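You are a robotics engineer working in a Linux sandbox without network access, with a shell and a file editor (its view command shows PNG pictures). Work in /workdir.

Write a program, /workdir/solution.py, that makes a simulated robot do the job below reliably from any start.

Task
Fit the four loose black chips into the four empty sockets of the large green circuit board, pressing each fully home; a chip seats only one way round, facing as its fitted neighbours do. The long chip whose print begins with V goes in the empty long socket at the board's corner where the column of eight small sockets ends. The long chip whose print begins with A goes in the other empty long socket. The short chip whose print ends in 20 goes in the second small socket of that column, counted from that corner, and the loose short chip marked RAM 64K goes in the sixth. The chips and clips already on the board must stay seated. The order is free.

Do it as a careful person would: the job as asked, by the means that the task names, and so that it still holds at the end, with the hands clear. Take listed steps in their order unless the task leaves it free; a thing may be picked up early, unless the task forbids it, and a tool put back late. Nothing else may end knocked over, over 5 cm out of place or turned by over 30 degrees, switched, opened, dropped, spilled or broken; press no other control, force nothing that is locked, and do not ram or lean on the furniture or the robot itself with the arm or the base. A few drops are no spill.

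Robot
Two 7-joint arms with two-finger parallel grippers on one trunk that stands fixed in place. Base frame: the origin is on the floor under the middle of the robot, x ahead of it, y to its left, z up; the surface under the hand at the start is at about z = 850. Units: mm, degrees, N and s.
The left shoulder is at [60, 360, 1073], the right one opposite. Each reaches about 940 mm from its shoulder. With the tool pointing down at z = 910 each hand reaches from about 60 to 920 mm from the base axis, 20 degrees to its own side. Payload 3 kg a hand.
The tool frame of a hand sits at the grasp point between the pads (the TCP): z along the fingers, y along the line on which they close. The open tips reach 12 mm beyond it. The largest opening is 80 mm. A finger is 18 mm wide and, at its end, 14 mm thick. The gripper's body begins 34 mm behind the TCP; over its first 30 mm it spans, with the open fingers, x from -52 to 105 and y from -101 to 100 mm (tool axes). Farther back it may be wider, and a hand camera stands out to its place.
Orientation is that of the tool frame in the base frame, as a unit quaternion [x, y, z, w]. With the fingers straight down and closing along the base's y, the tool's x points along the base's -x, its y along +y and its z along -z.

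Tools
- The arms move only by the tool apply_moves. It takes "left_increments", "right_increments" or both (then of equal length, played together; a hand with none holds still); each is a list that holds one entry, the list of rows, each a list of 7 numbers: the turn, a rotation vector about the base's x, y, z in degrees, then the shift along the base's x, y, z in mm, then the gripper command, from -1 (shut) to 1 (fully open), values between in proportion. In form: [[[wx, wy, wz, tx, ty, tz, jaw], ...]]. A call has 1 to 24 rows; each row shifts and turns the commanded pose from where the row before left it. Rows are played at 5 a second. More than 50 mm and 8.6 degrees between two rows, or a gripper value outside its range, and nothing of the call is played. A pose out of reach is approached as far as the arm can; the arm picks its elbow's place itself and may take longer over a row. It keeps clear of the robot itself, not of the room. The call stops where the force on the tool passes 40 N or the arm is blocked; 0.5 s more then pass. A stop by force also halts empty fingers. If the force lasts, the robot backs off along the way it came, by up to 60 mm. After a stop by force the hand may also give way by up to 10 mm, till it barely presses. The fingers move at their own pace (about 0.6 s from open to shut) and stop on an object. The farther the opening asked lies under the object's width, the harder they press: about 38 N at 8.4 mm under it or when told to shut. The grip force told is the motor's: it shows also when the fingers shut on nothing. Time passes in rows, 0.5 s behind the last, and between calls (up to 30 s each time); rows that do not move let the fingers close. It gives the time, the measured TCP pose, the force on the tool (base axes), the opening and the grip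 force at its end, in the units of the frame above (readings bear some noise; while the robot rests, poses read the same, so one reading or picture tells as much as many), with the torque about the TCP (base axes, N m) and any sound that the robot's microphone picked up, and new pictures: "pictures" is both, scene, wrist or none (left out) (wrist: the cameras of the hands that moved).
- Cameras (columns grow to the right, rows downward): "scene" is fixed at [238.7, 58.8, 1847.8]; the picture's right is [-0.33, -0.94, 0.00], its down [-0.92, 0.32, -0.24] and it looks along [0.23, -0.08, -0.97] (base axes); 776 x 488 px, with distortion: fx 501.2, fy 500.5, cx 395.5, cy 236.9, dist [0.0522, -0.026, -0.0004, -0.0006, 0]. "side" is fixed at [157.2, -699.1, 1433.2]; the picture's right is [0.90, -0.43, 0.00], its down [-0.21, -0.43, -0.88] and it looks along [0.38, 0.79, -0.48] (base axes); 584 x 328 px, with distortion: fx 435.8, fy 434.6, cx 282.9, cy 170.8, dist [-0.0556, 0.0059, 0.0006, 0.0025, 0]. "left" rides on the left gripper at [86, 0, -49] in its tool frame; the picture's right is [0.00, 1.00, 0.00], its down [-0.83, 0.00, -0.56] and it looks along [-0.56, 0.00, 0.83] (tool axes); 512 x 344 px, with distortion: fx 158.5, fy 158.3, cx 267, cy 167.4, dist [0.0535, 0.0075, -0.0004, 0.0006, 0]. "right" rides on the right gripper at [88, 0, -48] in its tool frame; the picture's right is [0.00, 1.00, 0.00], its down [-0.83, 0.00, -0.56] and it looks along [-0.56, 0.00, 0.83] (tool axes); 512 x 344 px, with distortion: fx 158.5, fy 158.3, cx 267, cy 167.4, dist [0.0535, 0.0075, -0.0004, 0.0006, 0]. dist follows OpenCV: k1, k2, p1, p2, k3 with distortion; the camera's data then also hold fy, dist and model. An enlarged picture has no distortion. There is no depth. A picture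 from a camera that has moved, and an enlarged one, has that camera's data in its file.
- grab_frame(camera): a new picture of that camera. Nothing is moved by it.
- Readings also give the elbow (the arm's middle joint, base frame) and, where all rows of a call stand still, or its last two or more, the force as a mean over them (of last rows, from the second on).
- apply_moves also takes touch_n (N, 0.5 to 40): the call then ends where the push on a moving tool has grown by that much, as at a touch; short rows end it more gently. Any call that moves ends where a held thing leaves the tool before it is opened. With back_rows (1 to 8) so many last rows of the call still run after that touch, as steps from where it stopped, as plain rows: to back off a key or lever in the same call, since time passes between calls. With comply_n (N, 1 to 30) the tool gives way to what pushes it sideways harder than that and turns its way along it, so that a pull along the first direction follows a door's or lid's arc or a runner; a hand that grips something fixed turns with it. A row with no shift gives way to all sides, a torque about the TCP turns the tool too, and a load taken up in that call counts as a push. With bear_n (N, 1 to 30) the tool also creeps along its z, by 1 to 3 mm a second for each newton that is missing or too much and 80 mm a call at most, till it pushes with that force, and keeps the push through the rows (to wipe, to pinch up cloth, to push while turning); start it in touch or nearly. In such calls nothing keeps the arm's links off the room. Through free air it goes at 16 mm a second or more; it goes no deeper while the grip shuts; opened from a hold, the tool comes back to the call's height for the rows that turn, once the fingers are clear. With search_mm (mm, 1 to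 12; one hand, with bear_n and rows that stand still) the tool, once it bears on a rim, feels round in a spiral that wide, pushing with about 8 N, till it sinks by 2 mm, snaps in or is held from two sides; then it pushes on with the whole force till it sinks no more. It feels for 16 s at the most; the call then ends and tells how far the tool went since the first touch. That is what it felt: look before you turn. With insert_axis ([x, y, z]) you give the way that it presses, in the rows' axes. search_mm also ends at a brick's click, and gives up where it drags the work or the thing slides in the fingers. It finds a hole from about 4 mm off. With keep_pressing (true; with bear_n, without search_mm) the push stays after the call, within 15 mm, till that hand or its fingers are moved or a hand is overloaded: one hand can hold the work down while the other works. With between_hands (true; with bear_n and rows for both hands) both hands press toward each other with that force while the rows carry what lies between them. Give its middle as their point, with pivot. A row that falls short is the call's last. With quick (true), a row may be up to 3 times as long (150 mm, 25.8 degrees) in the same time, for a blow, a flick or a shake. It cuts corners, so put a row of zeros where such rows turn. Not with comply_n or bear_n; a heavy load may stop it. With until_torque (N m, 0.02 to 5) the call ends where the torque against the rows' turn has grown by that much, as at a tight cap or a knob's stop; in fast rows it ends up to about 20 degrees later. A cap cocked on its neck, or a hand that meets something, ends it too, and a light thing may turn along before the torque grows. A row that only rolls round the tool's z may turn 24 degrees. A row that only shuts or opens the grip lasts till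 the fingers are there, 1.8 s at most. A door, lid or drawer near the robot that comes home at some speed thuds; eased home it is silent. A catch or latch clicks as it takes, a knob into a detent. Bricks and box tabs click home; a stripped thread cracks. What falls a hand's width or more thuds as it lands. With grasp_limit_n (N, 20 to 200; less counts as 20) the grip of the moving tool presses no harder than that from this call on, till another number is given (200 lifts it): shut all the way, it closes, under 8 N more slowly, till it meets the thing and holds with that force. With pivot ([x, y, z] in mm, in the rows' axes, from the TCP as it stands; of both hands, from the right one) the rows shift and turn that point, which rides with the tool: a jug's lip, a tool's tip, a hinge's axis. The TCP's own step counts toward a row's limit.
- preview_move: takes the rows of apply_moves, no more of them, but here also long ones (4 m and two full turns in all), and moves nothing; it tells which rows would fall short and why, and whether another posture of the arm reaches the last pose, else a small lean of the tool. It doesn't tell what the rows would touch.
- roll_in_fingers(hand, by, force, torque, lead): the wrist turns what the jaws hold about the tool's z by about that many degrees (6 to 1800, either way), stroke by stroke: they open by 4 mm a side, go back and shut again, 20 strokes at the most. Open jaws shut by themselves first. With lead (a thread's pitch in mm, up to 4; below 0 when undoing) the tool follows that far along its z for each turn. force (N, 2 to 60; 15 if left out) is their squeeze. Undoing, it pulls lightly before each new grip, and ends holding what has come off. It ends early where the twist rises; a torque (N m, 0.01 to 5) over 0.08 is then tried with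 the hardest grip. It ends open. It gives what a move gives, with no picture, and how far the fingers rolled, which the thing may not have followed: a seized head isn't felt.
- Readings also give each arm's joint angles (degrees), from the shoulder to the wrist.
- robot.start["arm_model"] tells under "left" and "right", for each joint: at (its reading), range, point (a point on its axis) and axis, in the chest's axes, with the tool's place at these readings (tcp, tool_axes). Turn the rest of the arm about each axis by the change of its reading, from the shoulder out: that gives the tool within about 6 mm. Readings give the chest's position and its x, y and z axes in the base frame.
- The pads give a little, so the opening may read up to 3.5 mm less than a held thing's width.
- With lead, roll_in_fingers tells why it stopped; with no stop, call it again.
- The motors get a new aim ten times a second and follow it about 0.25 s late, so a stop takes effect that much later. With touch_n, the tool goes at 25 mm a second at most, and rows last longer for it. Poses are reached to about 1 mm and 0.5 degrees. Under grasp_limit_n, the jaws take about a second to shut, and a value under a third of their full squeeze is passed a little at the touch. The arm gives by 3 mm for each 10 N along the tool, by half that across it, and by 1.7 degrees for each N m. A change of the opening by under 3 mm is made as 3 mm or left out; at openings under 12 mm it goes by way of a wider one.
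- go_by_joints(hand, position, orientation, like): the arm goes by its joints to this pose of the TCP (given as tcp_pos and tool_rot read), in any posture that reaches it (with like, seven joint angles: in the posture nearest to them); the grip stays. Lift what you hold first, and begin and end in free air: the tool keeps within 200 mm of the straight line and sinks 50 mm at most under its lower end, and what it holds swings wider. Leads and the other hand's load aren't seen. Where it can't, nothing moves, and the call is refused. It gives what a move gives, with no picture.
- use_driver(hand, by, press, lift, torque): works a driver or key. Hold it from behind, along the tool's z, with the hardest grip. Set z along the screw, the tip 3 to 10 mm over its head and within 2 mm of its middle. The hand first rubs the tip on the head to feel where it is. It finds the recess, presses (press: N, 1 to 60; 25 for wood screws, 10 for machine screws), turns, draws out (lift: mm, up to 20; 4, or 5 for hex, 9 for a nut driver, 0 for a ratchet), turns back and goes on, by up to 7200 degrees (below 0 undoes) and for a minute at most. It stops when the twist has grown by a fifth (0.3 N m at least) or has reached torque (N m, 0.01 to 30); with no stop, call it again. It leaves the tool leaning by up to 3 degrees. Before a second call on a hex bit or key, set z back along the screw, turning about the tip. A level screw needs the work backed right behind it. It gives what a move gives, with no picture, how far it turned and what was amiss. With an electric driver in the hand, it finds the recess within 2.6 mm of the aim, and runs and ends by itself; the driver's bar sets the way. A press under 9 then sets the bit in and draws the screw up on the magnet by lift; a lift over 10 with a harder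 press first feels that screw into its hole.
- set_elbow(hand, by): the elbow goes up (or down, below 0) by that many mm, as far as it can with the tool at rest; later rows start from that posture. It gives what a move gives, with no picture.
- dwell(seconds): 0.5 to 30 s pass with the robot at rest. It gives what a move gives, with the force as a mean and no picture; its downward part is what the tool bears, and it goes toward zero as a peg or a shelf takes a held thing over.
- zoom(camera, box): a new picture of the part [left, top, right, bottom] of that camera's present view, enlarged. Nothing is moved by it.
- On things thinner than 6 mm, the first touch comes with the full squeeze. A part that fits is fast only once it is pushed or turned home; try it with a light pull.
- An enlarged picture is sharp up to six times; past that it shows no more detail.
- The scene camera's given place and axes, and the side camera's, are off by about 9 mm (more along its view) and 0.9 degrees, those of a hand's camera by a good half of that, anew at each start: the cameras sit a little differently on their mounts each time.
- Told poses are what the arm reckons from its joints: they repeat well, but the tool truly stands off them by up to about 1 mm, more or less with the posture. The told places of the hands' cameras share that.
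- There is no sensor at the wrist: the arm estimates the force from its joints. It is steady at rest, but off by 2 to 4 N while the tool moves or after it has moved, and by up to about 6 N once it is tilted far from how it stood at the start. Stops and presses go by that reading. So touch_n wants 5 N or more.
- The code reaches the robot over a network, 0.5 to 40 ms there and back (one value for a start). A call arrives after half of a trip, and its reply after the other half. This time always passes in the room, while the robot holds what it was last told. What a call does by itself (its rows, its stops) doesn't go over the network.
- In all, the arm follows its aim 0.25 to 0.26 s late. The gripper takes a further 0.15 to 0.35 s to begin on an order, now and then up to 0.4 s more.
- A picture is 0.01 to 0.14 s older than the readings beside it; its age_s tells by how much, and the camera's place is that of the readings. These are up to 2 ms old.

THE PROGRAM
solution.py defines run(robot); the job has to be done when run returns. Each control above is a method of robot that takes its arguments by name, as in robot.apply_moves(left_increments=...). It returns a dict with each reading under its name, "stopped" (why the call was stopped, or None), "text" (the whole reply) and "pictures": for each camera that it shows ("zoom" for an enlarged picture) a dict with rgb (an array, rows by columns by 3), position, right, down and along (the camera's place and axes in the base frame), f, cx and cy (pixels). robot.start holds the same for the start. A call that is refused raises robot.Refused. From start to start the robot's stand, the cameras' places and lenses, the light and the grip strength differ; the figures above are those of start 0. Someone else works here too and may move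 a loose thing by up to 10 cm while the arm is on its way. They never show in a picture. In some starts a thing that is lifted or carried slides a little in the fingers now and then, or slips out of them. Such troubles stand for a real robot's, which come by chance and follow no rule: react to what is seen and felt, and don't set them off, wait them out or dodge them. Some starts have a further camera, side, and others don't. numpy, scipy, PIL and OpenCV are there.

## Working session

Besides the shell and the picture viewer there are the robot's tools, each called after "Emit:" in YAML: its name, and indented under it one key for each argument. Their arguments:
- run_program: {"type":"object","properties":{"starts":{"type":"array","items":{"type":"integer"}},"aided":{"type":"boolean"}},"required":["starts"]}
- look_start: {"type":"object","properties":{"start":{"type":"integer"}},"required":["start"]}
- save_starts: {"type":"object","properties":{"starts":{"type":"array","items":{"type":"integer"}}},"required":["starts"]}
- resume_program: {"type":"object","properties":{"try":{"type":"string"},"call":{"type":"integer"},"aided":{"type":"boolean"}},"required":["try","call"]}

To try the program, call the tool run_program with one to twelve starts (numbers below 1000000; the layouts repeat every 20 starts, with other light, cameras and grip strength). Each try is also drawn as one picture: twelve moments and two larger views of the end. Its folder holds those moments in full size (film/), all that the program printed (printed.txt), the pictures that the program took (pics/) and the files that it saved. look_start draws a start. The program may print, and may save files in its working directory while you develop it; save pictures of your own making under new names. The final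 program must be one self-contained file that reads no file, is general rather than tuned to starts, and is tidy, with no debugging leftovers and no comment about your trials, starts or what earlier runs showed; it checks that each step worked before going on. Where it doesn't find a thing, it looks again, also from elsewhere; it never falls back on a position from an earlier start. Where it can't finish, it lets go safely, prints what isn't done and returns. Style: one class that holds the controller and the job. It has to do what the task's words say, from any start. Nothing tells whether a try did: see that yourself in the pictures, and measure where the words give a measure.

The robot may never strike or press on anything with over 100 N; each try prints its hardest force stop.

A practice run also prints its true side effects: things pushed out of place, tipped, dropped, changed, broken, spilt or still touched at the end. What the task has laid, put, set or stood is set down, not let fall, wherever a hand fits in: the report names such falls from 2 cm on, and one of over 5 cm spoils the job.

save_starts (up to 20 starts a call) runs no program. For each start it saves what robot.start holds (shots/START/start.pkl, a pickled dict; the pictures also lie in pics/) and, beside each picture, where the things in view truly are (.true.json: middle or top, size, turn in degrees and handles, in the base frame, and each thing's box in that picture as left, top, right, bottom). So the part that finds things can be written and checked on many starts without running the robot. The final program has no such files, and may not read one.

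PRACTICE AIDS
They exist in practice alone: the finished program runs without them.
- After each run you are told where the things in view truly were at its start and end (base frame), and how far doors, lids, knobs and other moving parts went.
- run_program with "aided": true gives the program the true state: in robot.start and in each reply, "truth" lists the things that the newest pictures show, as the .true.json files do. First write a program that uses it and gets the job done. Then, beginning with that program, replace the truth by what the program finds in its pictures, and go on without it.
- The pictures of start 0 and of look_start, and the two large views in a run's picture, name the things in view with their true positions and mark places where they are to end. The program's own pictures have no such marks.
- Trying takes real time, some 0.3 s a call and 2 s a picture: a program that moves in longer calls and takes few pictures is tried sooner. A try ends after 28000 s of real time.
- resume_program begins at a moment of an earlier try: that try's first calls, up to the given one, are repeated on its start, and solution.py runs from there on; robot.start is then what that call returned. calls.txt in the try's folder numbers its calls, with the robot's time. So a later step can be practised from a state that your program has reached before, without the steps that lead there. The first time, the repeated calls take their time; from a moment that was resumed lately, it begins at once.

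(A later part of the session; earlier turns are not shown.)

```bash
cd /workdir; cat dev/core.py
```

```text
"""Fit four loose DIP chips into the four empty sockets of a circuit board.

Each hand camera is calibrated on its own finger pads. Chips and sockets are found by their rows of pins and then
measured by fitting an edge model to enlarged pictures. A chip is set on its socket and pressed home with the shut
fingers till it snaps in. Poses are 4 x 4 matrices in the base frame (mm, degrees). The frame of a chip or socket sits
in the middle of its top, with x along its length toward the notch and z up.
"""
from contextlib import suppress
from itertools import combinations, product
from types import SimpleNamespace

import cv2
import numpy as np
from numpy.linalg import inv, norm
from scipy.ndimage import map_coordinates
from scipy.optimize import least_squares
from scipy.spatial.transform import Rotation

# Packages: pins a side; half sizes of the top; half spans of the pins and of the socket's contacts; depths under the
# top of the pins' shoulders, of the body's underside and of the pins' tips; the place of the pin-1 dot; whether it is
# gripped across or by its ends, and how deep; how far over the socket the fingertips clear the parts around it; how
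# far askew it may stand in the socket when it is pressed.
LONG = SimpleNamespace(pins=20, length=25.62, width=6.72, span=7.73, contacts=7.49, shoulder=1.62, body=3.74,
                       height=7.2, dot=(22.4, 4.4), across=True, grip=4.6, room=1.5, askew=4.0)
SHORT = SimpleNamespace(pins=8, length=9.6, width=3.0, span=4.06, contacts=3.85, shoulder=1.37, body=3.3,
                        height=6.8, dot=(7.2, 1.8), across=False, grip=3.6, room=5.2, askew=7.0)
PITCH, SEATED = 2.54, 4.0

# The chips of the job: what the print says, the package, and whether a line ends with that text or begins with it.
MARKS = {"V": (LONG, False), "20": (SHORT, True), "64K": (SHORT, True), "A": (LONG, False)}

# Gripper, in the tool frame: the fingertips; the black pad's face toward the camera, its upper edge and its thickness;
# the corners of fingers and body that come lowest when the hand leans.
TIP, PAD_FACE, PAD_EDGE, PAD_THICKNESS = 12.2, 8.75, -5.6, 9.45
PROFILE = [(-52, 0, -29), (-PAD_FACE, 0, TIP), (PAD_FACE, 0, TIP), (105, 0, -29)]
TOUCH_FORCE, PRESS_FORCE = 6, 28
SIDE = {"left": 1, "right": -1}
DOWN = np.diag([-1.0, 1.0, -1.0, 1.0])

# Rough heights of the bench and of the parts on the board, and a height at which a hand passes over everything.
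BENCH, BOARD, CLEAR = 850.0, 862.0, 960.0


def pose(position=(0, 0, 0), yaw=0.0):
    """A level pose."""
    return offset([*position, 0, 0, yaw])


def offset(vector):
    """The transform for a shift and a rotation vector."""
    matrix = np.eye(4)
    matrix[:3, 3] = vector[:3]
    matrix[:3, :3] = Rotation.from_rotvec(vector[3:], degrees=True).as_matrix()
    return matrix


def raised(matrix, by):
    return pose((0, 0, by)) @ matrix


def leaned(angle):
    """A turn about the y axis."""
    return offset([0, 0, 0, 0, angle, 0])


def rolled(angle):
    """A turn about the x axis."""
    return offset([0, 0, 0, angle, 0, 0])


def turn_of(matrix):
    return Rotation.from_matrix(matrix[:3, :3]).as_rotvec(degrees=True)


def yaw_of(matrix):
    return np.degrees(np.arctan2(matrix[1, 0], matrix[0, 0]))


def tilt_of(matrix):
    return np.degrees(np.arctan2(norm(matrix[:2, 2]), matrix[2, 2]))


def righting(matrix):
    """The lean that sets a pose upright; from its back, by the way round in which the hand can lean farther."""
    return wrap(-np.degrees(np.arctan2(matrix[0, 2], matrix[2, 2])) - 60) + 60


def level(matrix):
    return pose(matrix[:3, 3], yaw_of(matrix))


def apart(first, second):
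    """The distance between two poses as seen from above."""
    return norm(first[:2, 3] - second[:2, 3])


def wrap(angle, period=360.0):
    return (angle + period / 2) % period - period / 2


def transform(matrix, points):
    return np.asarray(points, float) @ matrix[:3, :3].T + matrix[:3, 3]


def grid(*axes):
    """All combinations of the given values, one a row."""
    return np.stack(np.meshgrid(*axes, indexing="ij"), -1).reshape(-1, len(axes))


def spread(reach, step):
    count = int(round(reach / step))
    return np.arange(-count, count + 1) * step


def solid(kind):
    """Points that fill the box around a chip and its pins, about two to a square mm of each face."""
    halves = (kind.length, kind.contacts, kind.height / 2)
    return grid(*[np.linspace(-half, half, int(3 * half)) for half in halves]) - (0, 0, kind.height / 2)


class ChipFitter:
    """The controller of both arms and the job that it does. One hand works while the other is parked."""

    def __init__(self, robot):
        self.robot = robot
        self.state = robot.start
        self.hand = "left"
        self.opening = 80.0
        self.snaps = 0
        self.lens = robot.start["pictures"]
        self.mount = {hand: inv(self.tool(hand)) @ self.camera_pose(self.lens[hand]) for hand in SIDE}
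        self.board = None
        self.areas = []
        self.free_place = None
        self.tasks = {mark: SimpleNamespace(mark=mark, kind=kind, chip=None, socket=None, last_place=None,
                                            failed_grips=[], failed_presses=0, done=False)
                      for mark, (kind, _) in MARKS.items()}

    # ---------------------------------------------------------------- motion

    def tool(self, hand=None):
        hand = hand or self.hand
        matrix = pose(self.state[hand + "_tcp_pos"])
        matrix[:3, :3] = Rotation.from_quat(self.state[hand + "_tool_rot"]).as_matrix()
        return matrix

    def width(self):
        return self.state[self.hand + "_grip_width"]

    def holding(self):
        return self.opening == 0 and self.width() > 3

    def wrist_yaw(self, yaw, period=360.0):
        """Of the headings that differ from yaw by whole periods, the easiest one, kept within the wrist's range."""
        easy = -45 * SIDE[self.hand]
        return easy + np.clip(wrap(yaw - easy, period), -110, 110)

    def play(self, steps, **options):
        """Play steps of turn and shift, counting chips that snap in against those that pop out; tell if all ran."""
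        rows = [[*map(float, step), float(self.opening / 40 - 1)] for step in steps]
        for first in range(0, len(rows), 24):
            self.state = self.robot.apply_moves(**{self.hand + "_increments": [rows[first:first + 24]]}, **options)
            heard = self.state.get("heard") or ""
            self.snaps += heard.count("snap") - heard.count("pop")
            if self.state["stopped"]:
                return False
        return True

    def move(self, *goals, step=40.0, rest=1, **options):
        """Go straight through tool poses, by at most step mm a row; tell whether the hand reached the last one."""
        steps = []
        for start, goal in zip((self.tool(), *goals), goals):
            turn = self.wrist_yaw(yaw_of(goal @ DOWN)) - self.wrist_yaw(yaw_of(start @ DOWN))
            lean = turn_of(inv(pose(yaw=turn) @ start) @ goal)
            shift = goal[:3, 3] - start[:3, 3]
            count = int(max(norm(shift) / step, (abs(turn) + norm(lean)) / 8)) + 1
            way = [pose(yaw=turn * part) @ start @ offset([0, 0, 0, *lean * part])
                   for part in np.linspace(0, 1, count + 1)]
            steps += [[*turn_of(after @ inv(before)), *shift / count] for before, after in zip(way, way[1:])]
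        return self.play(steps + [[0] * 6] * rest, **options) and norm((self.tool() - goals[-1])[:3, 3]) < 12

    def lower(self, goal, step=1.0, force=TOUCH_FORCE):
        """Go slowly toward a tool pose till the hand is there or meets the force."""
        return self.move(goal, step=step, rest=0, touch_n=force)

    def travel(self, goal):
        """Go to a tool pose by a way that passes over everything on the bench."""
        over = [raised(end, max(CLEAR - end[2, 3], 0)) for end in (self.tool(), goal)]
        return self.move(*over, goal, rest=2)

    def set_jaws(self, opening):
        self.opening = opening
        self.play([[0] * 6] * 2)

    def park(self, yaw=0):
        self.travel(pose((450, SIDE[self.hand] * 420, 1100), yaw) @ DOWN)

    def choose_hand(self, frame):
        """Work with the left hand unless the place lies clearly to the right."""
        hand = "left" if frame[1, 3] > -50 else "right"
        if hand != self.hand:
            self.park()
            self.hand = hand

    # ---------------------------------------------------------------- pictures

    @staticmethod
    def camera_pose(picture):
        matrix = pose(picture["position"])
        axes = np.stack([picture["right"], picture["down"], picture["along"]], 1)
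        matrix[:3, :3] = Rotation.from_matrix(axes).as_matrix()
        return matrix

    def make_view(self, picture, camera):
        gray = picture["rgb"].astype(np.float32).mean(2)
        return SimpleNamespace(rgb=picture["rgb"], gray=gray, smooth=cv2.GaussianBlur(gray, (0, 0), 1.0),
                               f=picture["f"], centre=np.array([picture["cx"], picture["cy"]]),
                               camera=camera, tool=self.tool(), width=self.width())

    def look(self, frame, reach):
        """An enlarged picture, by the hand's camera, of a box with the given half sizes around a frame."""
        lens, camera = self.lens[self.hand], self.tool() @ self.mount[self.hand]
        corners = transform(inv(camera) @ frame, grid(*[(-half, half) for half in reach]))
        flat = corners[:, :2] / np.maximum(corners[:, 2:], 1)
        square = (flat ** 2).sum(1, keepdims=True)
        pixels = flat * (1 + lens["dist"][0] * square + lens["dist"][1] * square ** 2) * lens["f"]
        full = np.array(lens["rgb"].shape[1::-1])
        size = full * np.clip((np.ptp(pixels, axis=0) / full).max(), 1 / 6, 1)
        corner = np.clip((pixels.min(0) + pixels.max(0) - size) / 2 + (lens["cx"], lens["cy"]), 0, full - size)
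        box = [int(round(value)) for value in (*corner, *corner + size)]
        return self.make_view(self.robot.zoom(camera=self.hand, box=box)["pictures"]["zoom"], camera)

    def scan(self, middle, reach):
        """A sharp picture of a wide level area, joined from enlarged ones, as if the camera looked straight down."""
        half, scale = np.array([45, 66]), 0.3
        counts = np.ceil(np.array(reach) / half).astype(int)
        xs, ys = ((2 * np.arange(count) + 1 - count) * size for count, size in zip(counts, half))

        def tile(x, y):
            frame = pose(middle + (x, y, 0))
            view = self.look(frame, (*half + 1, 0))
            return self.plan_view(view, view.rgb, frame, half, scale)[:-1, :-1]

        rgb = np.vstack([np.hstack([tile(x, y) for x in xs]) for y in ys])[::-1].copy()
        eye = (self.tool() @ self.mount[self.hand])[:3, 3]
        column, row = ((eye - middle)[:2] + counts * half) / scale
        picture = {"rgb": rgb, "f": (eye - middle)[2] / scale, "cx": column, "cy": len(rgb) - 1 - row}
        return self.make_view(picture, pose(eye, 180) @ DOWN)

    @staticmethod
    def project(view, frame, points):
        points = transform(inv(view.camera) @ frame, points)
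        return view.centre + view.f * points[..., :2] / points[..., 2:]

    def plan_view(self, view, image, frame, reach, scale):
        """The image laid on a frame's xy plane: x grows along the columns and y along the rows."""
        x, y = np.meshgrid(spread(reach[0], scale), spread(reach[1], scale))
        pixels = self.project(view, frame, np.stack([x, y, np.zeros_like(x)], -1)).astype(np.float32)
        return cv2.remap(image, pixels, None, cv2.INTER_LINEAR)

    # ---------------------------------------------------------------- edge models

    @staticmethod
    def make_model(groups, body=None):
        """Join groups of (sign, normal, edges). The sign tells which side of the edges is brighter; 0 is either."""
        return SimpleNamespace(edges=np.array([edge for _, _, edges in groups for edge in edges], float),
                               group=np.repeat(np.arange(len(groups)), [len(edges) for _, _, edges in groups]),
                               sign=np.array([group[0] for group in groups]),
                               normal=np.array([group[1] for group in groups], float), body=body)

    @staticmethod
    def pieces(start, end, count):
        points = np.linspace(start, end, count + 1)
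        return list(zip(points, points[1:]))

    def pad_model(self, width):
        x, inner, outer, top = PAD_FACE, width / 2 + 1.5, width / 2 + PAD_THICKNESS, PAD_EDGE
        edges = (self.pieces((x, -outer, top + 0.5), (x, -outer, 8.5), 7)
                 + self.pieces((x, outer, 8.5), (x, outer, top + 0.5), 7)
                 + self.pieces((x, outer - 2.2, top), (x, inner, top), 4)
                 + self.pieces((x, -inner, top), (x, 2.2 - outer, top), 4))
        return self.make_model([(-1, (1, 0, 0), edges)])

    def socket_model(self, kind):
        square = np.array([(-1, -1, 0), (-1, 1, 0), (1, 1, 0), (1, -1, 0), (-1, -1, 0)]) * (0.7, 0.61, 0)
        contacts = grid((np.arange(kind.pins) - (kind.pins - 1) / 2) * PITCH, (-kind.contacts, kind.contacts), [0])
        edges = [contact + square[side:side + 2] for contact in contacts for side in range(4)]
        return self.make_model([(1, (0, 0, 1), edges)])

    def chip_model(self, kind):
        pins = (np.arange(kind.pins) - (kind.pins - 1) / 2) * PITCH
        y, end, half = kind.span, kind.length, kind.width - 0.2
        top, under, tip = -kind.shoulder, -kind.body, -kind.height

        def flanks(size, start, stop):
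            return [edge for x in pins for edge in (((x - size, *start), (x - size, *stop)),
                                                    ((x + size, *stop), (x + size, *start)))]

        def rims(size, z):
            return [((x - size, y, z), (x + size, y, z)) for x in pins]

        def side_edge(z):
            return self.pieces((1 - end, kind.width, z), (end - 1, kind.width, z), kind.pins)

        def end_edge(z):
            return self.pieces((end, half, z), (end, -half, z), kind.pins // 2)

        shoulders = flanks(0.78, (y - 0.7, top), (y, top))
        legs = flanks(0.3, (y, tip + 2.7), (y, tip)) + rims(0.3, tip)
        steps = flanks(0.35, (y - 0.3, tip), (y, tip)) + flanks(0.82, (y - 0.3, tip + 3), (y, tip + 3))
        ahead, out, up = np.eye(3)
        one_side = [(1, up, shoulders), (0, up, rims(0.78, top)), (0, up, side_edge(0)), (0, up, end_edge(0)),
                    (1, out, flanks(0.78, (y, top), (y, top - 1))), (0, out, legs), (0, ahead, end_edge(under)),
                    (0, -out, legs), (-1, -up, steps), (0, -up, side_edge(under)), (0, -up, end_edge(under))]
        flip = np.array([-1, -1, 1])
        other_side = [(sign, flip * normal, flip * np.array(edges)) for sign, normal, edges in one_side]
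        body = ((0.05 - end, 0.05 - kind.width, under + 0.02), (end - 0.05, kind.width - 0.05, -0.02))
        return self.make_model(one_side + other_side, body)

    @staticmethod
    def hidden(points, eye, box):
        """Which of the points a box hides from the eye."""
        low, high = ((np.array(corner) - points) / (eye - points + 1e-9) for corner in box)
        return np.maximum(np.minimum(low, high).max(1), 0) < np.maximum(low, high).min(1)

    def visible(self, view, model, frame):
        """The part of a chip's model that neither its body nor the fingers hide."""
        if model.body is None:
            return model
        middles, eye = model.edges.mean(1), (inv(frame) @ view.camera)[:3, 3]
        keep = ((eye - middles) * model.normal[model.group]).sum(1) > 0.35 * norm(eye - middles, axis=1)
        keep &= ~self.hidden(middles, eye, model.body)
        middles, eye = transform(inv(view.tool) @ frame, middles), (inv(view.tool) @ view.camera)[:3, 3]
        for side in (1, -1):
            finger = ((-PAD_FACE, side * view.width / 2, -30), (PAD_FACE, side * (view.width / 2 + 15), TIP))
            keep &= ~self.hidden(middles, eye, finger)
        return SimpleNamespace(**{**vars(model), "edges": model.edges[keep], "group": model.group[keep]})

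    def outline(self, view, model, frame):
        """The ends of the model's edges in the picture, and their normals."""
        ends = self.project(view, frame, model.edges)
        along = ends[:, 1] - ends[:, 0]
        return ends, along[:, ::-1] * (-1, 1) / norm(along, axis=1, keepdims=True)

    def align(self, view, model, frames, shifts):
        """Of all the frames, each moved by all the shifts, the pose whose edges agree best with the picture."""
        to_camera = inv(view.camera)
        blur = max(1.0, 0.15 * view.f / (to_camera @ frames[0])[2, 3])
        image = np.log(cv2.GaussianBlur(view.gray, (0, 0), blur) + 8)
        slopes = [np.pad(slope[1:-1, 1:-1] * 20 * blur, 1) for slope in np.gradient(image)]
        moved = (shifts @ to_camera[:3, :3].T).astype(np.float32)
        best = []
        for frame in frames:
            shown = self.visible(view, model, frame)
            members = np.eye(len(model.sign), dtype=np.float32)[shown.group]
            normals = self.outline(view, shown, frame)[1].astype(np.float32)
            middles = transform(to_camera @ frame, shown.edges.mean(1)).astype(np.float32)
            x, y, z = (moved[:, None, axis] + middles[:, axis] for axis in range(3))
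            column = np.clip(x / z * view.f + float(view.centre[0] + 0.5), 0, image.shape[1] - 1).astype(np.int32)
            row = np.clip(y / z * view.f + float(view.centre[1] + 0.5), 0, image.shape[0] - 1).astype(np.int32)
            sums = np.tanh(slopes[1][row, column] * normals[:, 0] + slopes[0][row, column] * normals[:, 1]) @ members
            scores = np.where(model.sign == 0, abs(sums), sums * model.sign).sum(1)
            best.append((scores.max(), pose(shifts[scores.argmax()]) @ frame))
        return max(best, key=lambda entry: entry[0])[1]

    def find_edges(self, view, model, frame, reach):
        """For each edge of the model: where it is in the picture, its normal, and how clearly it shows."""
        ends, normals = self.outline(view, model, frame)
        across = spread(reach + 0.75, 0.25)
        points = np.linspace(ends[:, 0], ends[:, 1], 9)[1:-1, :, None] + normals[:, None] * across[:, None]
        values = map_coordinates(view.smooth, [points[..., 1], points[..., 0]], order=1, mode="nearest").mean(0)
        across, rise = across[3:-3], values[:, 6:] - values[:, :-6]
        contrast = np.tanh(8 * rise / (values[:, 6:] + values[:, :-6] + 10)) @ np.exp(-(across / 2) ** 2)
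        seen = np.sign(np.bincount(model.group, contrast, len(model.sign)))
        rise = rise * np.where(model.sign == 0, seen, model.sign)[model.group, None]
        peak, at = rise.max(1), across[rise.argmax(1)]
        mass = np.maximum(rise - 0.7 * peak[:, None], 0) * (abs(across - at[:, None]) < 2)
        places = ends.mean(1) + normals * (mass @ across / (mass.sum(1) + 1e-9))[:, None]
        inside = ((places > 3) & (places < np.array(view.gray.shape[::-1]) - 4)).all(1) & (abs(at) < reach)
        length = np.minimum(norm(ends[:, 1] - ends[:, 0], axis=1), 20)
        return places, normals, inside * np.clip(peak / 3, 0, 1) * np.sqrt(length / 10)

    def edge_errors(self, view, model, frame, found):
        places, normals, _ = found
        return ((self.project(view, frame, model.edges).mean(1) - places) * normals).sum(1)

    def refine(self, view, model, frame, play):
        """Fit the pose, whose six parts may vary by about play; also give the share of edges that then agree."""
        model, change, play = self.visible(view, model, frame), np.zeros(6), np.array(play, float)
        if len(model.edges) < 12:
            return frame, 0.0
        for reach in (4.0, 3.0, 2.5):
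            found = self.find_edges(view, model, frame @ offset(change), reach)
            change = least_squares(
                lambda v: np.r_[self.edge_errors(view, model, frame @ offset(v), found) * found[2] / 0.4, v / play],
                change, loss="soft_l1", x_scale=play).x
        frame = frame @ offset(change)
        return frame, np.mean((found[2] > 0.2) & (abs(self.edge_errors(view, model, frame, found)) < 0.9))

    # ---------------------------------------------------------------- finding and reading

    def pin_rows(self, view, planes, reach, kinds=(LONG, SHORT), paired=True):
        """Chips and sockets, or else single rows of pins, as rows of bright spots along the x axis of some plane."""
        scale, found = PITCH / 4, []
        blur = max(0.4, 0.25 * view.f / norm(planes[0][:3, 3] - view.camera[:3, 3]))
        image = np.log(cv2.GaussianBlur(view.gray, (0, 0), blur) + 8)
        for plane in planes:
            plan = self.plan_view(view, image, plane, (reach, reach), scale)
            spots = np.clip((plan - np.maximum(np.roll(plan, 2, 1), np.roll(plan, -2, 1))) / 0.15, -0.5, None)
            spots = np.tanh(np.maximum(spots, np.roll(spots, -1, 0)))
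            for kind in kinds:
                last, half = 2 * (kind.pins - 1), round(kind.contacts / scale) if paired else 0
                row = sum(np.roll(spots, step, 1) for step in range(-last, last + 1, 4))
                row -= sum(np.maximum(np.roll(spots, step, 1), 0) for step in (-last - 4, last + 4))
                score = np.minimum(np.roll(row, half, 0), np.roll(row, -half, 0)) / kind.pins
                for i, j in np.argwhere((score > 0.45) & (score == cv2.dilate(score, np.ones((7, 21))))):
                    place = plane @ pose([(j - len(plan) // 2) * scale, (i + 0.5 - len(plan) // 2) * scale, 0])
                    found.append(SimpleNamespace(kind=kind, pose=place, score=score[i, j]))
        found = self.distinct(found)
        for item in found:
            floor = self.plan_view(view, view.rgb, item.pose, (item.kind.length - 4, item.kind.width - 2), 0.5)
            item.empty = paired and self.greenness(floor).mean() > 0.12
        return found

    @staticmethod
    def distinct(found):
        """The finds, best first, without those that lie on a better one."""
        kept, places = [], np.array([item.pose[:3, 3] for item in found])
        scores = np.array([item.score for item in found])
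        while scores.any():
            kept.append(found[scores.argmax()])
            near = abs(transform(inv(kept[-1].pose), places)[:, :2]) < (kept[-1].kind.length, kept[-1].kind.width)
            scores[near.all(1)] = 0
        return kept

    @staticmethod
    def greenness(rgb):
        red, green, blue = np.moveaxis(rgb.astype(np.float32), -1, 0)
        return (green - np.maximum(red, 0.8 * blue)) / (green + 8)

    @staticmethod
    def detail(gray):
        """The fine pattern of a picture, whatever its brightness."""
        image = np.log(gray + 8)
        return cv2.GaussianBlur(image, (0, 0), 0.8) - cv2.GaussianBlur(image, (0, 0), 4)

    def new_patches(self, area, view, kind):
        """The frames of the patches, about as long as a chip, that were not there in the area's first scan."""
        def energy(image):
            return cv2.GaussianBlur(image ** 2, (0, 0), 4)

        scale, patches = 0.6, []
        old, new = (self.detail(self.plan_view(scan, scan.smooth, area.pose, area.reach, scale))
                    for scan in (area.first, view))
        unlike = energy(new - old)
        for shift in grid(spread(7, 1), spread(7, 1)):
            unlike = np.minimum(unlike, energy(new - np.roll(old, shift, (0, 1))))
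        old, new = energy(old), energy(new)
        fresh = (unlike - np.maximum(old - new, 0) / 2 > 0.25 * (old + new + 0.005)).astype(np.uint8)
        fresh = cv2.morphologyEx(fresh, cv2.MORPH_CLOSE, cv2.getStructuringElement(cv2.MORPH_ELLIPSE, (19, 19)))
        for contour in cv2.findContours(fresh, cv2.RETR_EXTERNAL, cv2.CHAIN_APPROX_SIMPLE)[0]:
            middle, size, _ = cv2.minAreaRect(contour)
            if -5 < max(size) * scale / 2 - kind.length < 12 and min(size) * scale > kind.width:
                moments = cv2.moments(contour)
                yaw = np.degrees(np.arctan2(2 * moments["mu11"], moments["mu20"] - moments["mu02"])) / 2
                patches.append(area.pose @ pose((*np.array(middle) * scale - area.reach, 0), yaw))
        return patches

    @staticmethod
    def ray_shifts(view, frame, sideways, depth, step):
        """Shifts of a frame across and along the camera's line of sight to it."""
        ray = frame[:3, 3] - view.camera[:3, 3]
        axes = np.linalg.svd(ray[None])[2]
        return grid(spread(depth, 3 * step), spread(sideways, step), spread(sideways, step)) @ axes

    def notch_sign(self, view, kind, frame):
        """Above 0 where the pin-1 dot and the notch lie toward the frame's +x, below 0 for the other end."""
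        image, marks = np.log(view.smooth + 8), []
        for end in (frame, frame @ pose(yaw=180)):
            dot = self.plan_view(view, image, end @ pose([*kind.dot, 0]), (0.8, 0.8), 0.1)
            notch = self.plan_view(view, image, end @ pose([kind.length - 0.9, 0, 0]), (0.4, 0.5), 0.1)
            marks.append(2 * dot.std() + np.median(dot) - notch.mean())
        return marks[0] - marks[1]

    def print_lines(self, chip):
        """The lines of print in a close picture of a chip's top, each cut to its ink, in both ways of reading."""
        reach = (min(chip.kind.length - 3.2, 9), chip.kind.width - 0.4, 0)
        view = self.look(chip.pose, reach)
        top = cv2.GaussianBlur(self.plan_view(view, view.gray, chip.pose, reach, 0.05)[::-1], (0, 0), 1.0)
        top = cv2.morphologyEx(top, cv2.MORPH_TOPHAT, np.ones((25, 25)))
        ink = (top > (np.median(top) + np.percentile(top, 99)) / 2).astype(np.uint8)
        inked = np.diff(np.r_[0, ink.sum(1) > 0.15 * ink.sum(1).max(), 0])
        lines = []
        for first, last in zip(np.flatnonzero(inked > 0), np.flatnonzero(inked < 0)):
            columns = np.flatnonzero(ink[first:last].sum(0) > 2)
            if last - first >= 15 and len(columns) > 30:
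                line = top[first:last, columns[0]:columns[-1] + 1]
                lines += [line, line[::-1, ::-1]]
        return lines

    @staticmethod
    def likeness(lines, text, at_end):
        """How well some line begins, or ends, with the text."""
        glyphs = np.zeros((120, 80 * len(text) + 40), np.uint8)
        cv2.putText(glyphs, text, (20, 90), cv2.FONT_HERSHEY_SIMPLEX, 3, 255, 12)
        left, top, width, height = cv2.boundingRect(glyphs)
        glyphs = glyphs[top:top + height, left:left + width].astype(np.float32)
        best = 0.0
        for line in lines:
            for squeeze in np.arange(0.6, 1.15, 0.02):
                size = int(squeeze * len(line) * width / height)
                if size <= line.shape[1]:
                    pair = (line[:, -size:] if at_end else line[:, :size],
                            cv2.resize(glyphs, (size, len(line)), interpolation=cv2.INTER_AREA))
                    seen, drawn = (cv2.GaussianBlur(part, (0, 0), len(line) / 16).ravel() for part in pair)
                    best = max(best, np.corrcoef(seen, drawn)[0, 1])
        return best
```

```bash
cd /workdir; sed -n 244,300p dev/job.py; echo ------; cat dev/log.py; echo ------; cat dev/x6.py; cat dev/build.sh; cat dev/off.py; cat dev/sum4.sh
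```

```text
    def on_board(self, frame, margin=12):
        return (abs((inv(self.board.pose) @ frame)[:2, 3]) < self.board.half + margin).all()

    def in_the_open(self, frame):
        """Whether a place is so far from the board that the hand can lean there as it likes."""
        return not self.on_board(frame, 110)

    def way_off_board(self, frame):
        """The direction from a place on the board to its nearest edge, and how far it is till clear of that edge."""
        place = (inv(self.board.pose) @ frame)[:2, 3]
        gaps = self.board.half + 25 - abs(place)
        axis = gaps.argmin()
        return self.board.pose[:3, axis] * np.sign(place[axis]), gaps[axis]

    # ---------------------------------------------------------------- looking for the loose chips

    def open_tasks(self):
        return [task for task in self.tasks.values() if not task.done]

    def known_chips(self):
        """The chips that are fitted on the board, and the loose ones whose places are known."""
        return ([part for part in self.board.parts if not part.empty]
                + [task.chip for task in self.open_tasks() if task.chip])

    def is_known(self, chip):
        return any(other.kind is chip.kind and apart(other.pose, chip.pose) < 5
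                   and chip.pose[2, 3] < other.pose[2, 3] + 4.5
                   and abs(wrap(yaw_of(other.pose) - yaw_of(chip.pose), 180)) < 7 for other in self.known_chips())

    @staticmethod
    def lose(task, place):
        """Note that a task's chip has to be looked for again, starting from a place."""
        task.chip, task.last_place = None, pose((*place[:2, 3], BENCH + 6), yaw_of(place))

    def inspect(self, task, patch):
        """Look closely at a patch. An upright chip there is read; a tumbled one is taken for the one that was lost."""
        self.choose_hand(task.socket.pose)
        for frame in self.possible_poses(task.kind, patch, (60, 5)) or self.possible_poses(task.kind, patch, (0, 100)):
            opposed = frame[:3, 0] @ task.socket.pose[:3, 0] < 0
            chip = SimpleNamespace(kind=task.kind, pose=frame @ pose(yaw=180 if opposed else 0), empty=False)
            if self.is_known(chip):
                continue
            if tilt_of(frame) < 20 and self.identify(chip):
                return
            if (tilt_of(frame) >= 20 or self.on_board(frame)) and not self.is_known(chip):
                task.chip = chip
                return

    def search_area(self, task, area, inspected):
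        """Read the chips that stand in an area, off the board; for a lost one, inspect where it may have fallen."""
        view = self.scan_area(area)
        finds = self.pin_rows(view, [area.pose @ pose(yaw=yaw) for yaw in range(0, 180, 2)], norm(area.reach))
        finds = [find for find in finds if find.score > 0.6 and not (find.empty or self.on_board(find.pose))][:8]
        for find in finds:
            if not self.is_known(find) and any(one.kind is find.kind and not one.chip for one in self.open_tasks()):
                self.identify(find)
------


# ======== dev only ========
import pickle, time, traceback
np.set_printoptions(precision=1, suppress=True, linewidth=200)
def lv(T): return '['+' '.join(f'{a:.1f}' for a in np.r_[T[:3,3],turn_of(inv(level(T))@T)[:2],yaw_of(T)])+']'
def brief(a):
    if isinstance(a,np.ndarray): return lv(a) if a.shape==(4,4) else str(a)
    if isinstance(a,SimpleNamespace):
        if hasattr(a,'rgb'): return 'view'
        if hasattr(a,'mark'): return a.mark
        if hasattr(a,'pins'): return 'LS'[a.pins==8]
        return (brief(a.kind) if hasattr(a,'kind') else str(getattr(a,'half','')))+lv(a.pose)
    if isinstance(a,float): return f'{a:.2f}'
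    if isinstance(a,dict): return ' '.join(k+':'+brief(v) for k,v in a.items())
    if isinstance(a,(tuple,list)): return ','.join(map(brief,a[:6])) if not(len(a) and isinstance(a[0],np.ndarray) and a[0].size>16) else f'{len(a)}x'
    return str(a)
class Logged(ChipFitter):
    def __init__(s,robot):
        super().__init__(robot); s.views=[]; s.out=open('log.txt','w'); s.t0=time.time(); s.depth=0
    def log(s,*a): print(f"{s.state['clock']:.0f}|{time.time()-s.t0:.0f}|v{len(s.views)-1}"+' '*s.depth,*a,file=s.out,flush=True)
    def make_view(s,*a):
        v=super().make_view(*a); s.views.append(v); return v
    def scan(s,*a):
        n=len(s.views); v=super().scan(*a); s.views[n:]=[v]; return v
    def play(s,steps,**o):
        r=super().play(steps,**o); st=s.state; h=s.hand
        s.log('play',h[0],len(steps),*o.values(),lv(s.tool()@DOWN),'F',st[h+'_contact_force'],'w',s.width(),(st['stopped'] or '').replace('the force on the tool','F').split('): ')[-1][:30].upper(),'HEARD '+st['heard'] if st.get('heard') else ''); return r
    def refine(s,view,model,frame,play):
        T,q=super().refine(view,model,frame,play); s.q=q; s.qs=(getattr(s,'qs',[])+[q])[-3:]; return T,q
    def measure_hold(s,chip):
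        r=super().measure_hold(chip); s.log('hold',r,lv(DOWN@chip.hold),f'q{max(s.qs):.2f}'); return r
    def support(s,view,model,frame):
        r=super().support(view,model,frame); s.log('support',lv(frame),f'{r:.0f} q{s.q:.2f}'); return r
    def comes_free(s):
        r=super().comes_free(); s.log('CORR %.2f'%np.corrcoef(*[s.detail(v.gray).ravel() for v in s.views[-2:]])[0,1]); return r
    def let_go(s):
        t=s.cur; s.log('let_go',lv(inv(t.socket.pose)@s.tool()@t.chip.hold)); return super().let_go()
    def seat(s,t): s.log('SEAT',t.mark,lv(inv(raised(t.socket.pose,SEATED))@t.chip.pose)); return super().seat(t)
    def work_on(s,t): s.cur=t; return super().work_on(t)
    def plan_grip(s,t):
        g=super().plan_grip(t); s.log('plan_grip',brief(t.chip),f'tilt {tilt_of(t.chip.pose):.0f}',g.room and (lv(g.pose@DOWN),g.across,float(g.lean))); return g
    def dump(s):
        s.out.flush()
        pickle.dump([dict(rgb=v.rgb,f=v.f,cx=v.centre[0],cy=v.centre[1],camera=v.camera,tool=v.tool,width=v.width) for v in s.views],open('views.pkl','wb'))
def _wrap(name,before):
    f=getattr(ChipFitter,name)
    def g(s,*a,**k):
        t=brief(a[1:2] if name=='fit' else a[:1] if name=='pick' else a[:2] if name=='search_area' else () if name in('name_sockets','notch_sign') else a)
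        if before: s.log('>>',name,t)
        s.depth+=1
        try: r=getattr(super(Logged,s),name)(*a,**k)
        finally: s.depth-=1
        s.log(name,t,'=',brief(r)); return r
    setattr(Logged,name,g)
for n in 'calibrate fit locate notch_sign likeness green_outline name_sockets survey_board measure_socket find_chip pick lay_down set_on_socket press attempt new_patches possible_poses search_area face_socket identify'.split(): _wrap(n,n in('attempt',))
def run(robot):
    s=Dev(robot)
    try: s.run()
    finally: s.dump()
Dev=Logged
------
class Dev(Logged):
    "forced drops over the board, once a chip"
    def carry(s,chip,*goals,**k):
        t=s.cur
        if not hasattr(s,'rng'): s.rng=np.random.default_rng(int(abs(s.lens['scene']['position'][0])*1000)); s.dropped=set()
        if t.mark not in s.dropped and len(goals)==1 and apart(goals[0],t.socket.pose)<5 and apart(s.tool(),goals[0])>20:
            s.dropped.add(t.mark); rng=s.rng
            aside=(s.tool()-goals[0])[:3,3]*(1,1,0); wild=rng.random()<.5
            at=pose(aside*rng.uniform(0.0,.7)+wild*np.r_[rng.uniform(-5,5,2),0])@goals[0]@pose(yaw=wild*rng.uniform(-20,20))
            super().carry(chip,at); s.log('>> DROP',t.mark,wild,lv(inv(t.socket.pose)@s.tool()@chip.hold))
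            s.set_jaws(s.width()+12); s.move(raised(s.tool(),10)); s.set_jaws(0)
            return False
        return super().carry(chip,*goals,**k)
#!/bin/sh
# build.sh [extra dev files]: logged solution
cd /workdir && cat dev/core.py dev/job.py dev/log.py "$@" > solution.py && python -c "import solution"
import sys,pickle,time,glob; sys.path.insert(0,'/workdir/dev')
exec(open('/workdir/dev/core.py').read()+open('/workdir/dev/job.py').read())
from mont import mont
np.set_printoptions(precision=2,suppress=True,linewidth=170)
F=ChipFitter.__new__(ChipFitter); LONG.name='l'; SHORT.name='s'
def vec(T): return np.r_[T[:3,3],turn_of(T)]
def lv(T): return np.r_[T[:3,3],turn_of(inv(level(T))@T)[:2],yaw_of(T)]
def mk(p,camera,tool,width):
    return ChipFitter.make_view(SimpleNamespace(tool=lambda:tool,width=lambda:width),p,camera)
def toolof(p):
    T=pose(p['tcp']); T[:3,:3]=Rotation.from_quat(p['quat']).as_matrix(); return T
def V(p,mount): return mk(p,toolof(p)@mount,toolof(p),p['width'])
def draw(v,items,k=1,gamma=.6):
    I=cv2.resize((255*(v.rgb/255.)**gamma).astype(np.uint8),None,fx=k,fy=k,interpolation=cv2.INTER_CUBIC if k>=1 else cv2.INTER_AREA)
    for M,T,*c in items:
        for a,b in F.project(v,T,F.visible(v,M,T).edges):
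            cv2.line(I,tuple(np.int32(((a+.5)*k-.5)*16)),tuple(np.int32(((b+.5)*k-.5)*16)),c[0] if c else (255,60,0),1,cv2.LINE_AA,4)
    return I
def load(run,start=None):
    d=glob.glob(f'/workdir/runs/{run:03d}_start{"*" if start is None else start}')[0]
    return [mk(p,p['camera'],p['tool'],p['width']) for p in pickle.load(open(d+'/views.pkl','rb'))]
def show(f): return ' '.join(f"{i.kind.name}{'E' if i.empty else ''}({i.pose[0,3]:.0f},{i.pose[1,3]:.0f},{yaw_of(i.pose):.0f}){i.score:.2f}" for i in f)
for d in /workdir/runs/$1_start${2:-*}; do echo "== ${d##*/} $(cat $d/printed.txt)"; grep "SEAT\|HEARD\| press .*False\|plan_grip\|DROP\|THE HELD\|hold False\|pick.*False\|find_chip.*False" $d/log.txt | sed -E "s/^[^ ]* +//; s/play . [0-9]+ ([0-9]+ )?.*HEARD/\1/; s/play.*THE HELD.*/LEFT/; s/plan_grip .\[([-0-9]+)\.. ([-0-9]+)\.. .*\] tilt ([0-9]+) (\('.*', )?/G(\1,\2)t\3 /; s/pick.*False/NOPICK/; s/SEAT ([^ ]*) \[([^ ]*) ([^ ]*) [^ ]* [^ ]* [^ ]* ([^ ]*)\]/SEAT \1(\2 \3 \4)/; s/True, /T/; s/False, /F/; s/\.0\)$//" | tr '\n' ';'; echo; done
```

```bash
cd /workdir; ls runs | tail -20; ls runs/025_start112*
```

```text
023_start7
023_start9
024_start100
024_start101
024_start102
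024_start103
024_start104
024_start105
024_start106
024_start107
024_start108
024_start109
024_start110
024_start111
025_start112
025_start113
025_start114
025_start115
025_start116
025_start117
calls.txt
film
film.png
log.txt
pics
printed.txt
solution.py
views.pkl
```

```bash
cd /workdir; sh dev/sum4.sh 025
```

```text
== 025_start112 Not done: the chip marked "64K" is not seated in its socket.
G(400,-1)t1 T0;>> DROP V False [-0.1 27.7 17.7 -0.0 0.0 -0.1];G(544,0)t1 T0;G(400,-1)t1 T0;SEAT V(-0.3 0.0 0.6);6  snap;G(420,100)t1 F0;LEFT;>> DROP 20 True [25.5 -1.3 17.2 0.1 -0.2 17.4];G(614,73)t16 T0;G(421,103)t1 F0;SEAT 20(0.5 0.1 0.2);6  snap;G(350,60)t0 F0;>> DROP 64K False [11.8 0.9 18.2 -0.1 -0.1 -0.1];find_chip 64K = False;G(400,-100)t1 T0;>> DROP A True [-1.1 58.2 18.3 0.0 -0.2 19.6];G(547,-196)t2 T0;G(400,-99)t1 T0;SEAT A(-1.4 -0.6 -0.1);6  snap;G(610,6)t0 T8;NOPICK;G(610,7)t1 T0;NOPICK;G(610,7)t1 T0;NOPICK;G(610,7)t0 T8;NOPICK;G(610,7)t0 T8;NOPICK;
== 025_start113 Not done: the chip marked "20" is not seated in its socket.
G(450,-0)t1 T0;>> DROP V True [2.4 8.2 18.2 -0.1 -0.1 5.9];G(613,3)t2 T0;G(450,-1)t1 T0;SEAT V(0.0 0.3 0.9);6  snap;G(470,100)t1 F0;>> DROP 20 True [11.4 4.6 18.2 -0.1 0.0 10.5];G(666,36)t4 False;SEAT 20(0.2 0.8 0.9);press 20 = False;G(668,35)t4 False;SEAT 20(0.0 -0.7 -0.1);press 20 = False;G(668,35)t5 False;SEAT 20(-0.3 -0.8 -0;press 20 = False;G(669,35)t3 False;SEAT 20(0.1 -0.7 -0.3);press 20 = False;G(670,34)t3 False;SEAT 20(-0.2 -0.6 -0.1);press 20 = False;G(400,60)t1 F0;>> DROP 64K True [21.8 1.4 16.8 0.1 0.1 -16.5];G(723,57)t1 T0;G(401,54)t0 F0;SEAT 64K(-0.1 -0.1 -0.2);6  snap;G(450,-100)t1 T0;hold False [0.8 -0.0 -11.2 -0.0 0.6 0.1] q0.86;G(450,-100)t0 T0;>> DROP A False [-1.0 62.9 17.4 -0.1 -0.1 -0.2];G(596,-196)t2 T0;G(451,-99)t1 T0;SEAT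 A(-0.4 -0.7 0.9);6  snap;
== 025_start114 
G(450,0)t1 T0;>> DROP V True [-4.6 35.2 18.1 0.1 0.0 5.2];G(563,-3)t177 F0;G(429,-0)t88 F-20;G(441,1)t0 T0;SEAT V(0.4 0.9 -0.2);6  snap;G(469,100)t1 F0;>> DROP 20 False [34.2 0.3 18.9 0.2 -0.4 0.4];G(666,87)t180 F0;G(456,100)t169 F-20;G(483,103)t89 F0;G(479,100)t89 F35;G(477,101)t1 F0;G(476,102)t1 F0;SEAT 20(0.3 -1.9 0;6  snap;G(399,60)t1 F0;>> DROP 64K False [18.5 0.2 18.7 0.0 0.1 -0.0];G(719,58)t1 T0;LEFT;G(443,64)t1 F0;SEAT 64K(0.0 0.6 0.5);6  snap;G(451,-99)t1 T0;>> DROP A False [-0.3 52.2 17.3 0.2 0.4 0.0];G(604,-192)t2 T0;G(451,-100)t1 T0;SEAT A(0.0 -0.6 1.1);28  snap;
== 025_start115 Not done: the chip marked "20" is not seated in its socket.
G(450,-0)t1 T0;>> DROP V True [-4.5 30.5 18.3 0.3 -0.3 -19.6];G(592,-2)t3 T0;G(450,-0)t0 T0;SEAT V(0.7 -0.3 0.2);28  snap;G(470,100)t1 F0;>> DROP 20 True [-1.7 -2.5 17.6 0.2 0.2 -11.3];G(666,33)t1 False;G(666,33)t1 False;G(666,33)t1 False;G(666,33)t1 False;G(666,33)t1 False;G(400,60)t1 F0;>> DROP 64K True [23.6 -4.4 17.3 0.2 0.4 -10.4];G(712,56)t1 T0;G(400,56)t1 F0;SEAT 64K(-0.3 -0.1 -0.2);6  snap;G(449,-100)t0 T0;>> DROP A True [-1.7 21.0 17.7 -0.1 -0.2 -0.2];G(636,-196)t43 F0;G(443,-100)t0 T0;SEAT A(-0.5 -0.1 -0.4);6  snap;
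== 025_start116 Not done: the chip marked "A" is not seated in its socket.
G(450,-0)t0 T0;>> DROP V True [3.8 31.9 18.7 -0.2 0.2 4.0];G(574,5)t76 F0;G(449,1)t0 T0;SEAT V(1.4 -0.4 0;6  snap;G(470,100)t1 F0;>> DROP 20 False [22.4 0.3 17.3 -0.0 0.1 0.1];G(666,58)t2 T0;LEFT;G(526,96)t2 F0;SEAT 20(0.0 0.2 0.4);6  snap;G(400,60)t0 F0;LEFT;G(503,88)t1 F0;LEFT;G(683,92)t1 F0;>> DROP 64K False [22.7 0.0 17.9 -0.1 0.4 -0.2];G(719,58)t1 T0;G(399,58)t0 F0;SEAT 64K(0.6 0.9 -0.7);6  snap;G(450,-99)t0 T0;>> DROP A True [0.9 33.1 17.6 0.1 0.1 2.6];G(622,-192)t1 False;find_chip A = False;find_chip A = False;
== 025_start117 
G(450,-0)t1 T0;>> DROP V False [0.6 32.0 17.4 0.0 -0.3 0.3];G(589,1)t2 T0;G(450,0)t1 T0;SEAT V(-0.8 0.2 0.5);28  snap;G(470,100)t1 F0;>> DROP 20 False [14.7 -0.0 16.5 0.0 -0.1 -0.3];G(667,58)t1 T0;G(470,99)t1 F0;SEAT 20(0.9 0.7 1.7);6  snap;G(400,60)t1 F0;>> DROP 64K False [13.2 -0.0 17.7 0.1 0.0 -0.1];G(719,52)t86 False;G(719,52)t12 T8;G(404,51)t89 F35;G(407,59)t1 F0;SEAT 64K(-0.7 0.0 0.1);6  snap;G(449,-99)t1 T0;>> DROP A False [-0.3 1.5 18.2 0.1 -0.1 0.3];SEAT A(-1.0 1.4 0.4);6  snap;
```

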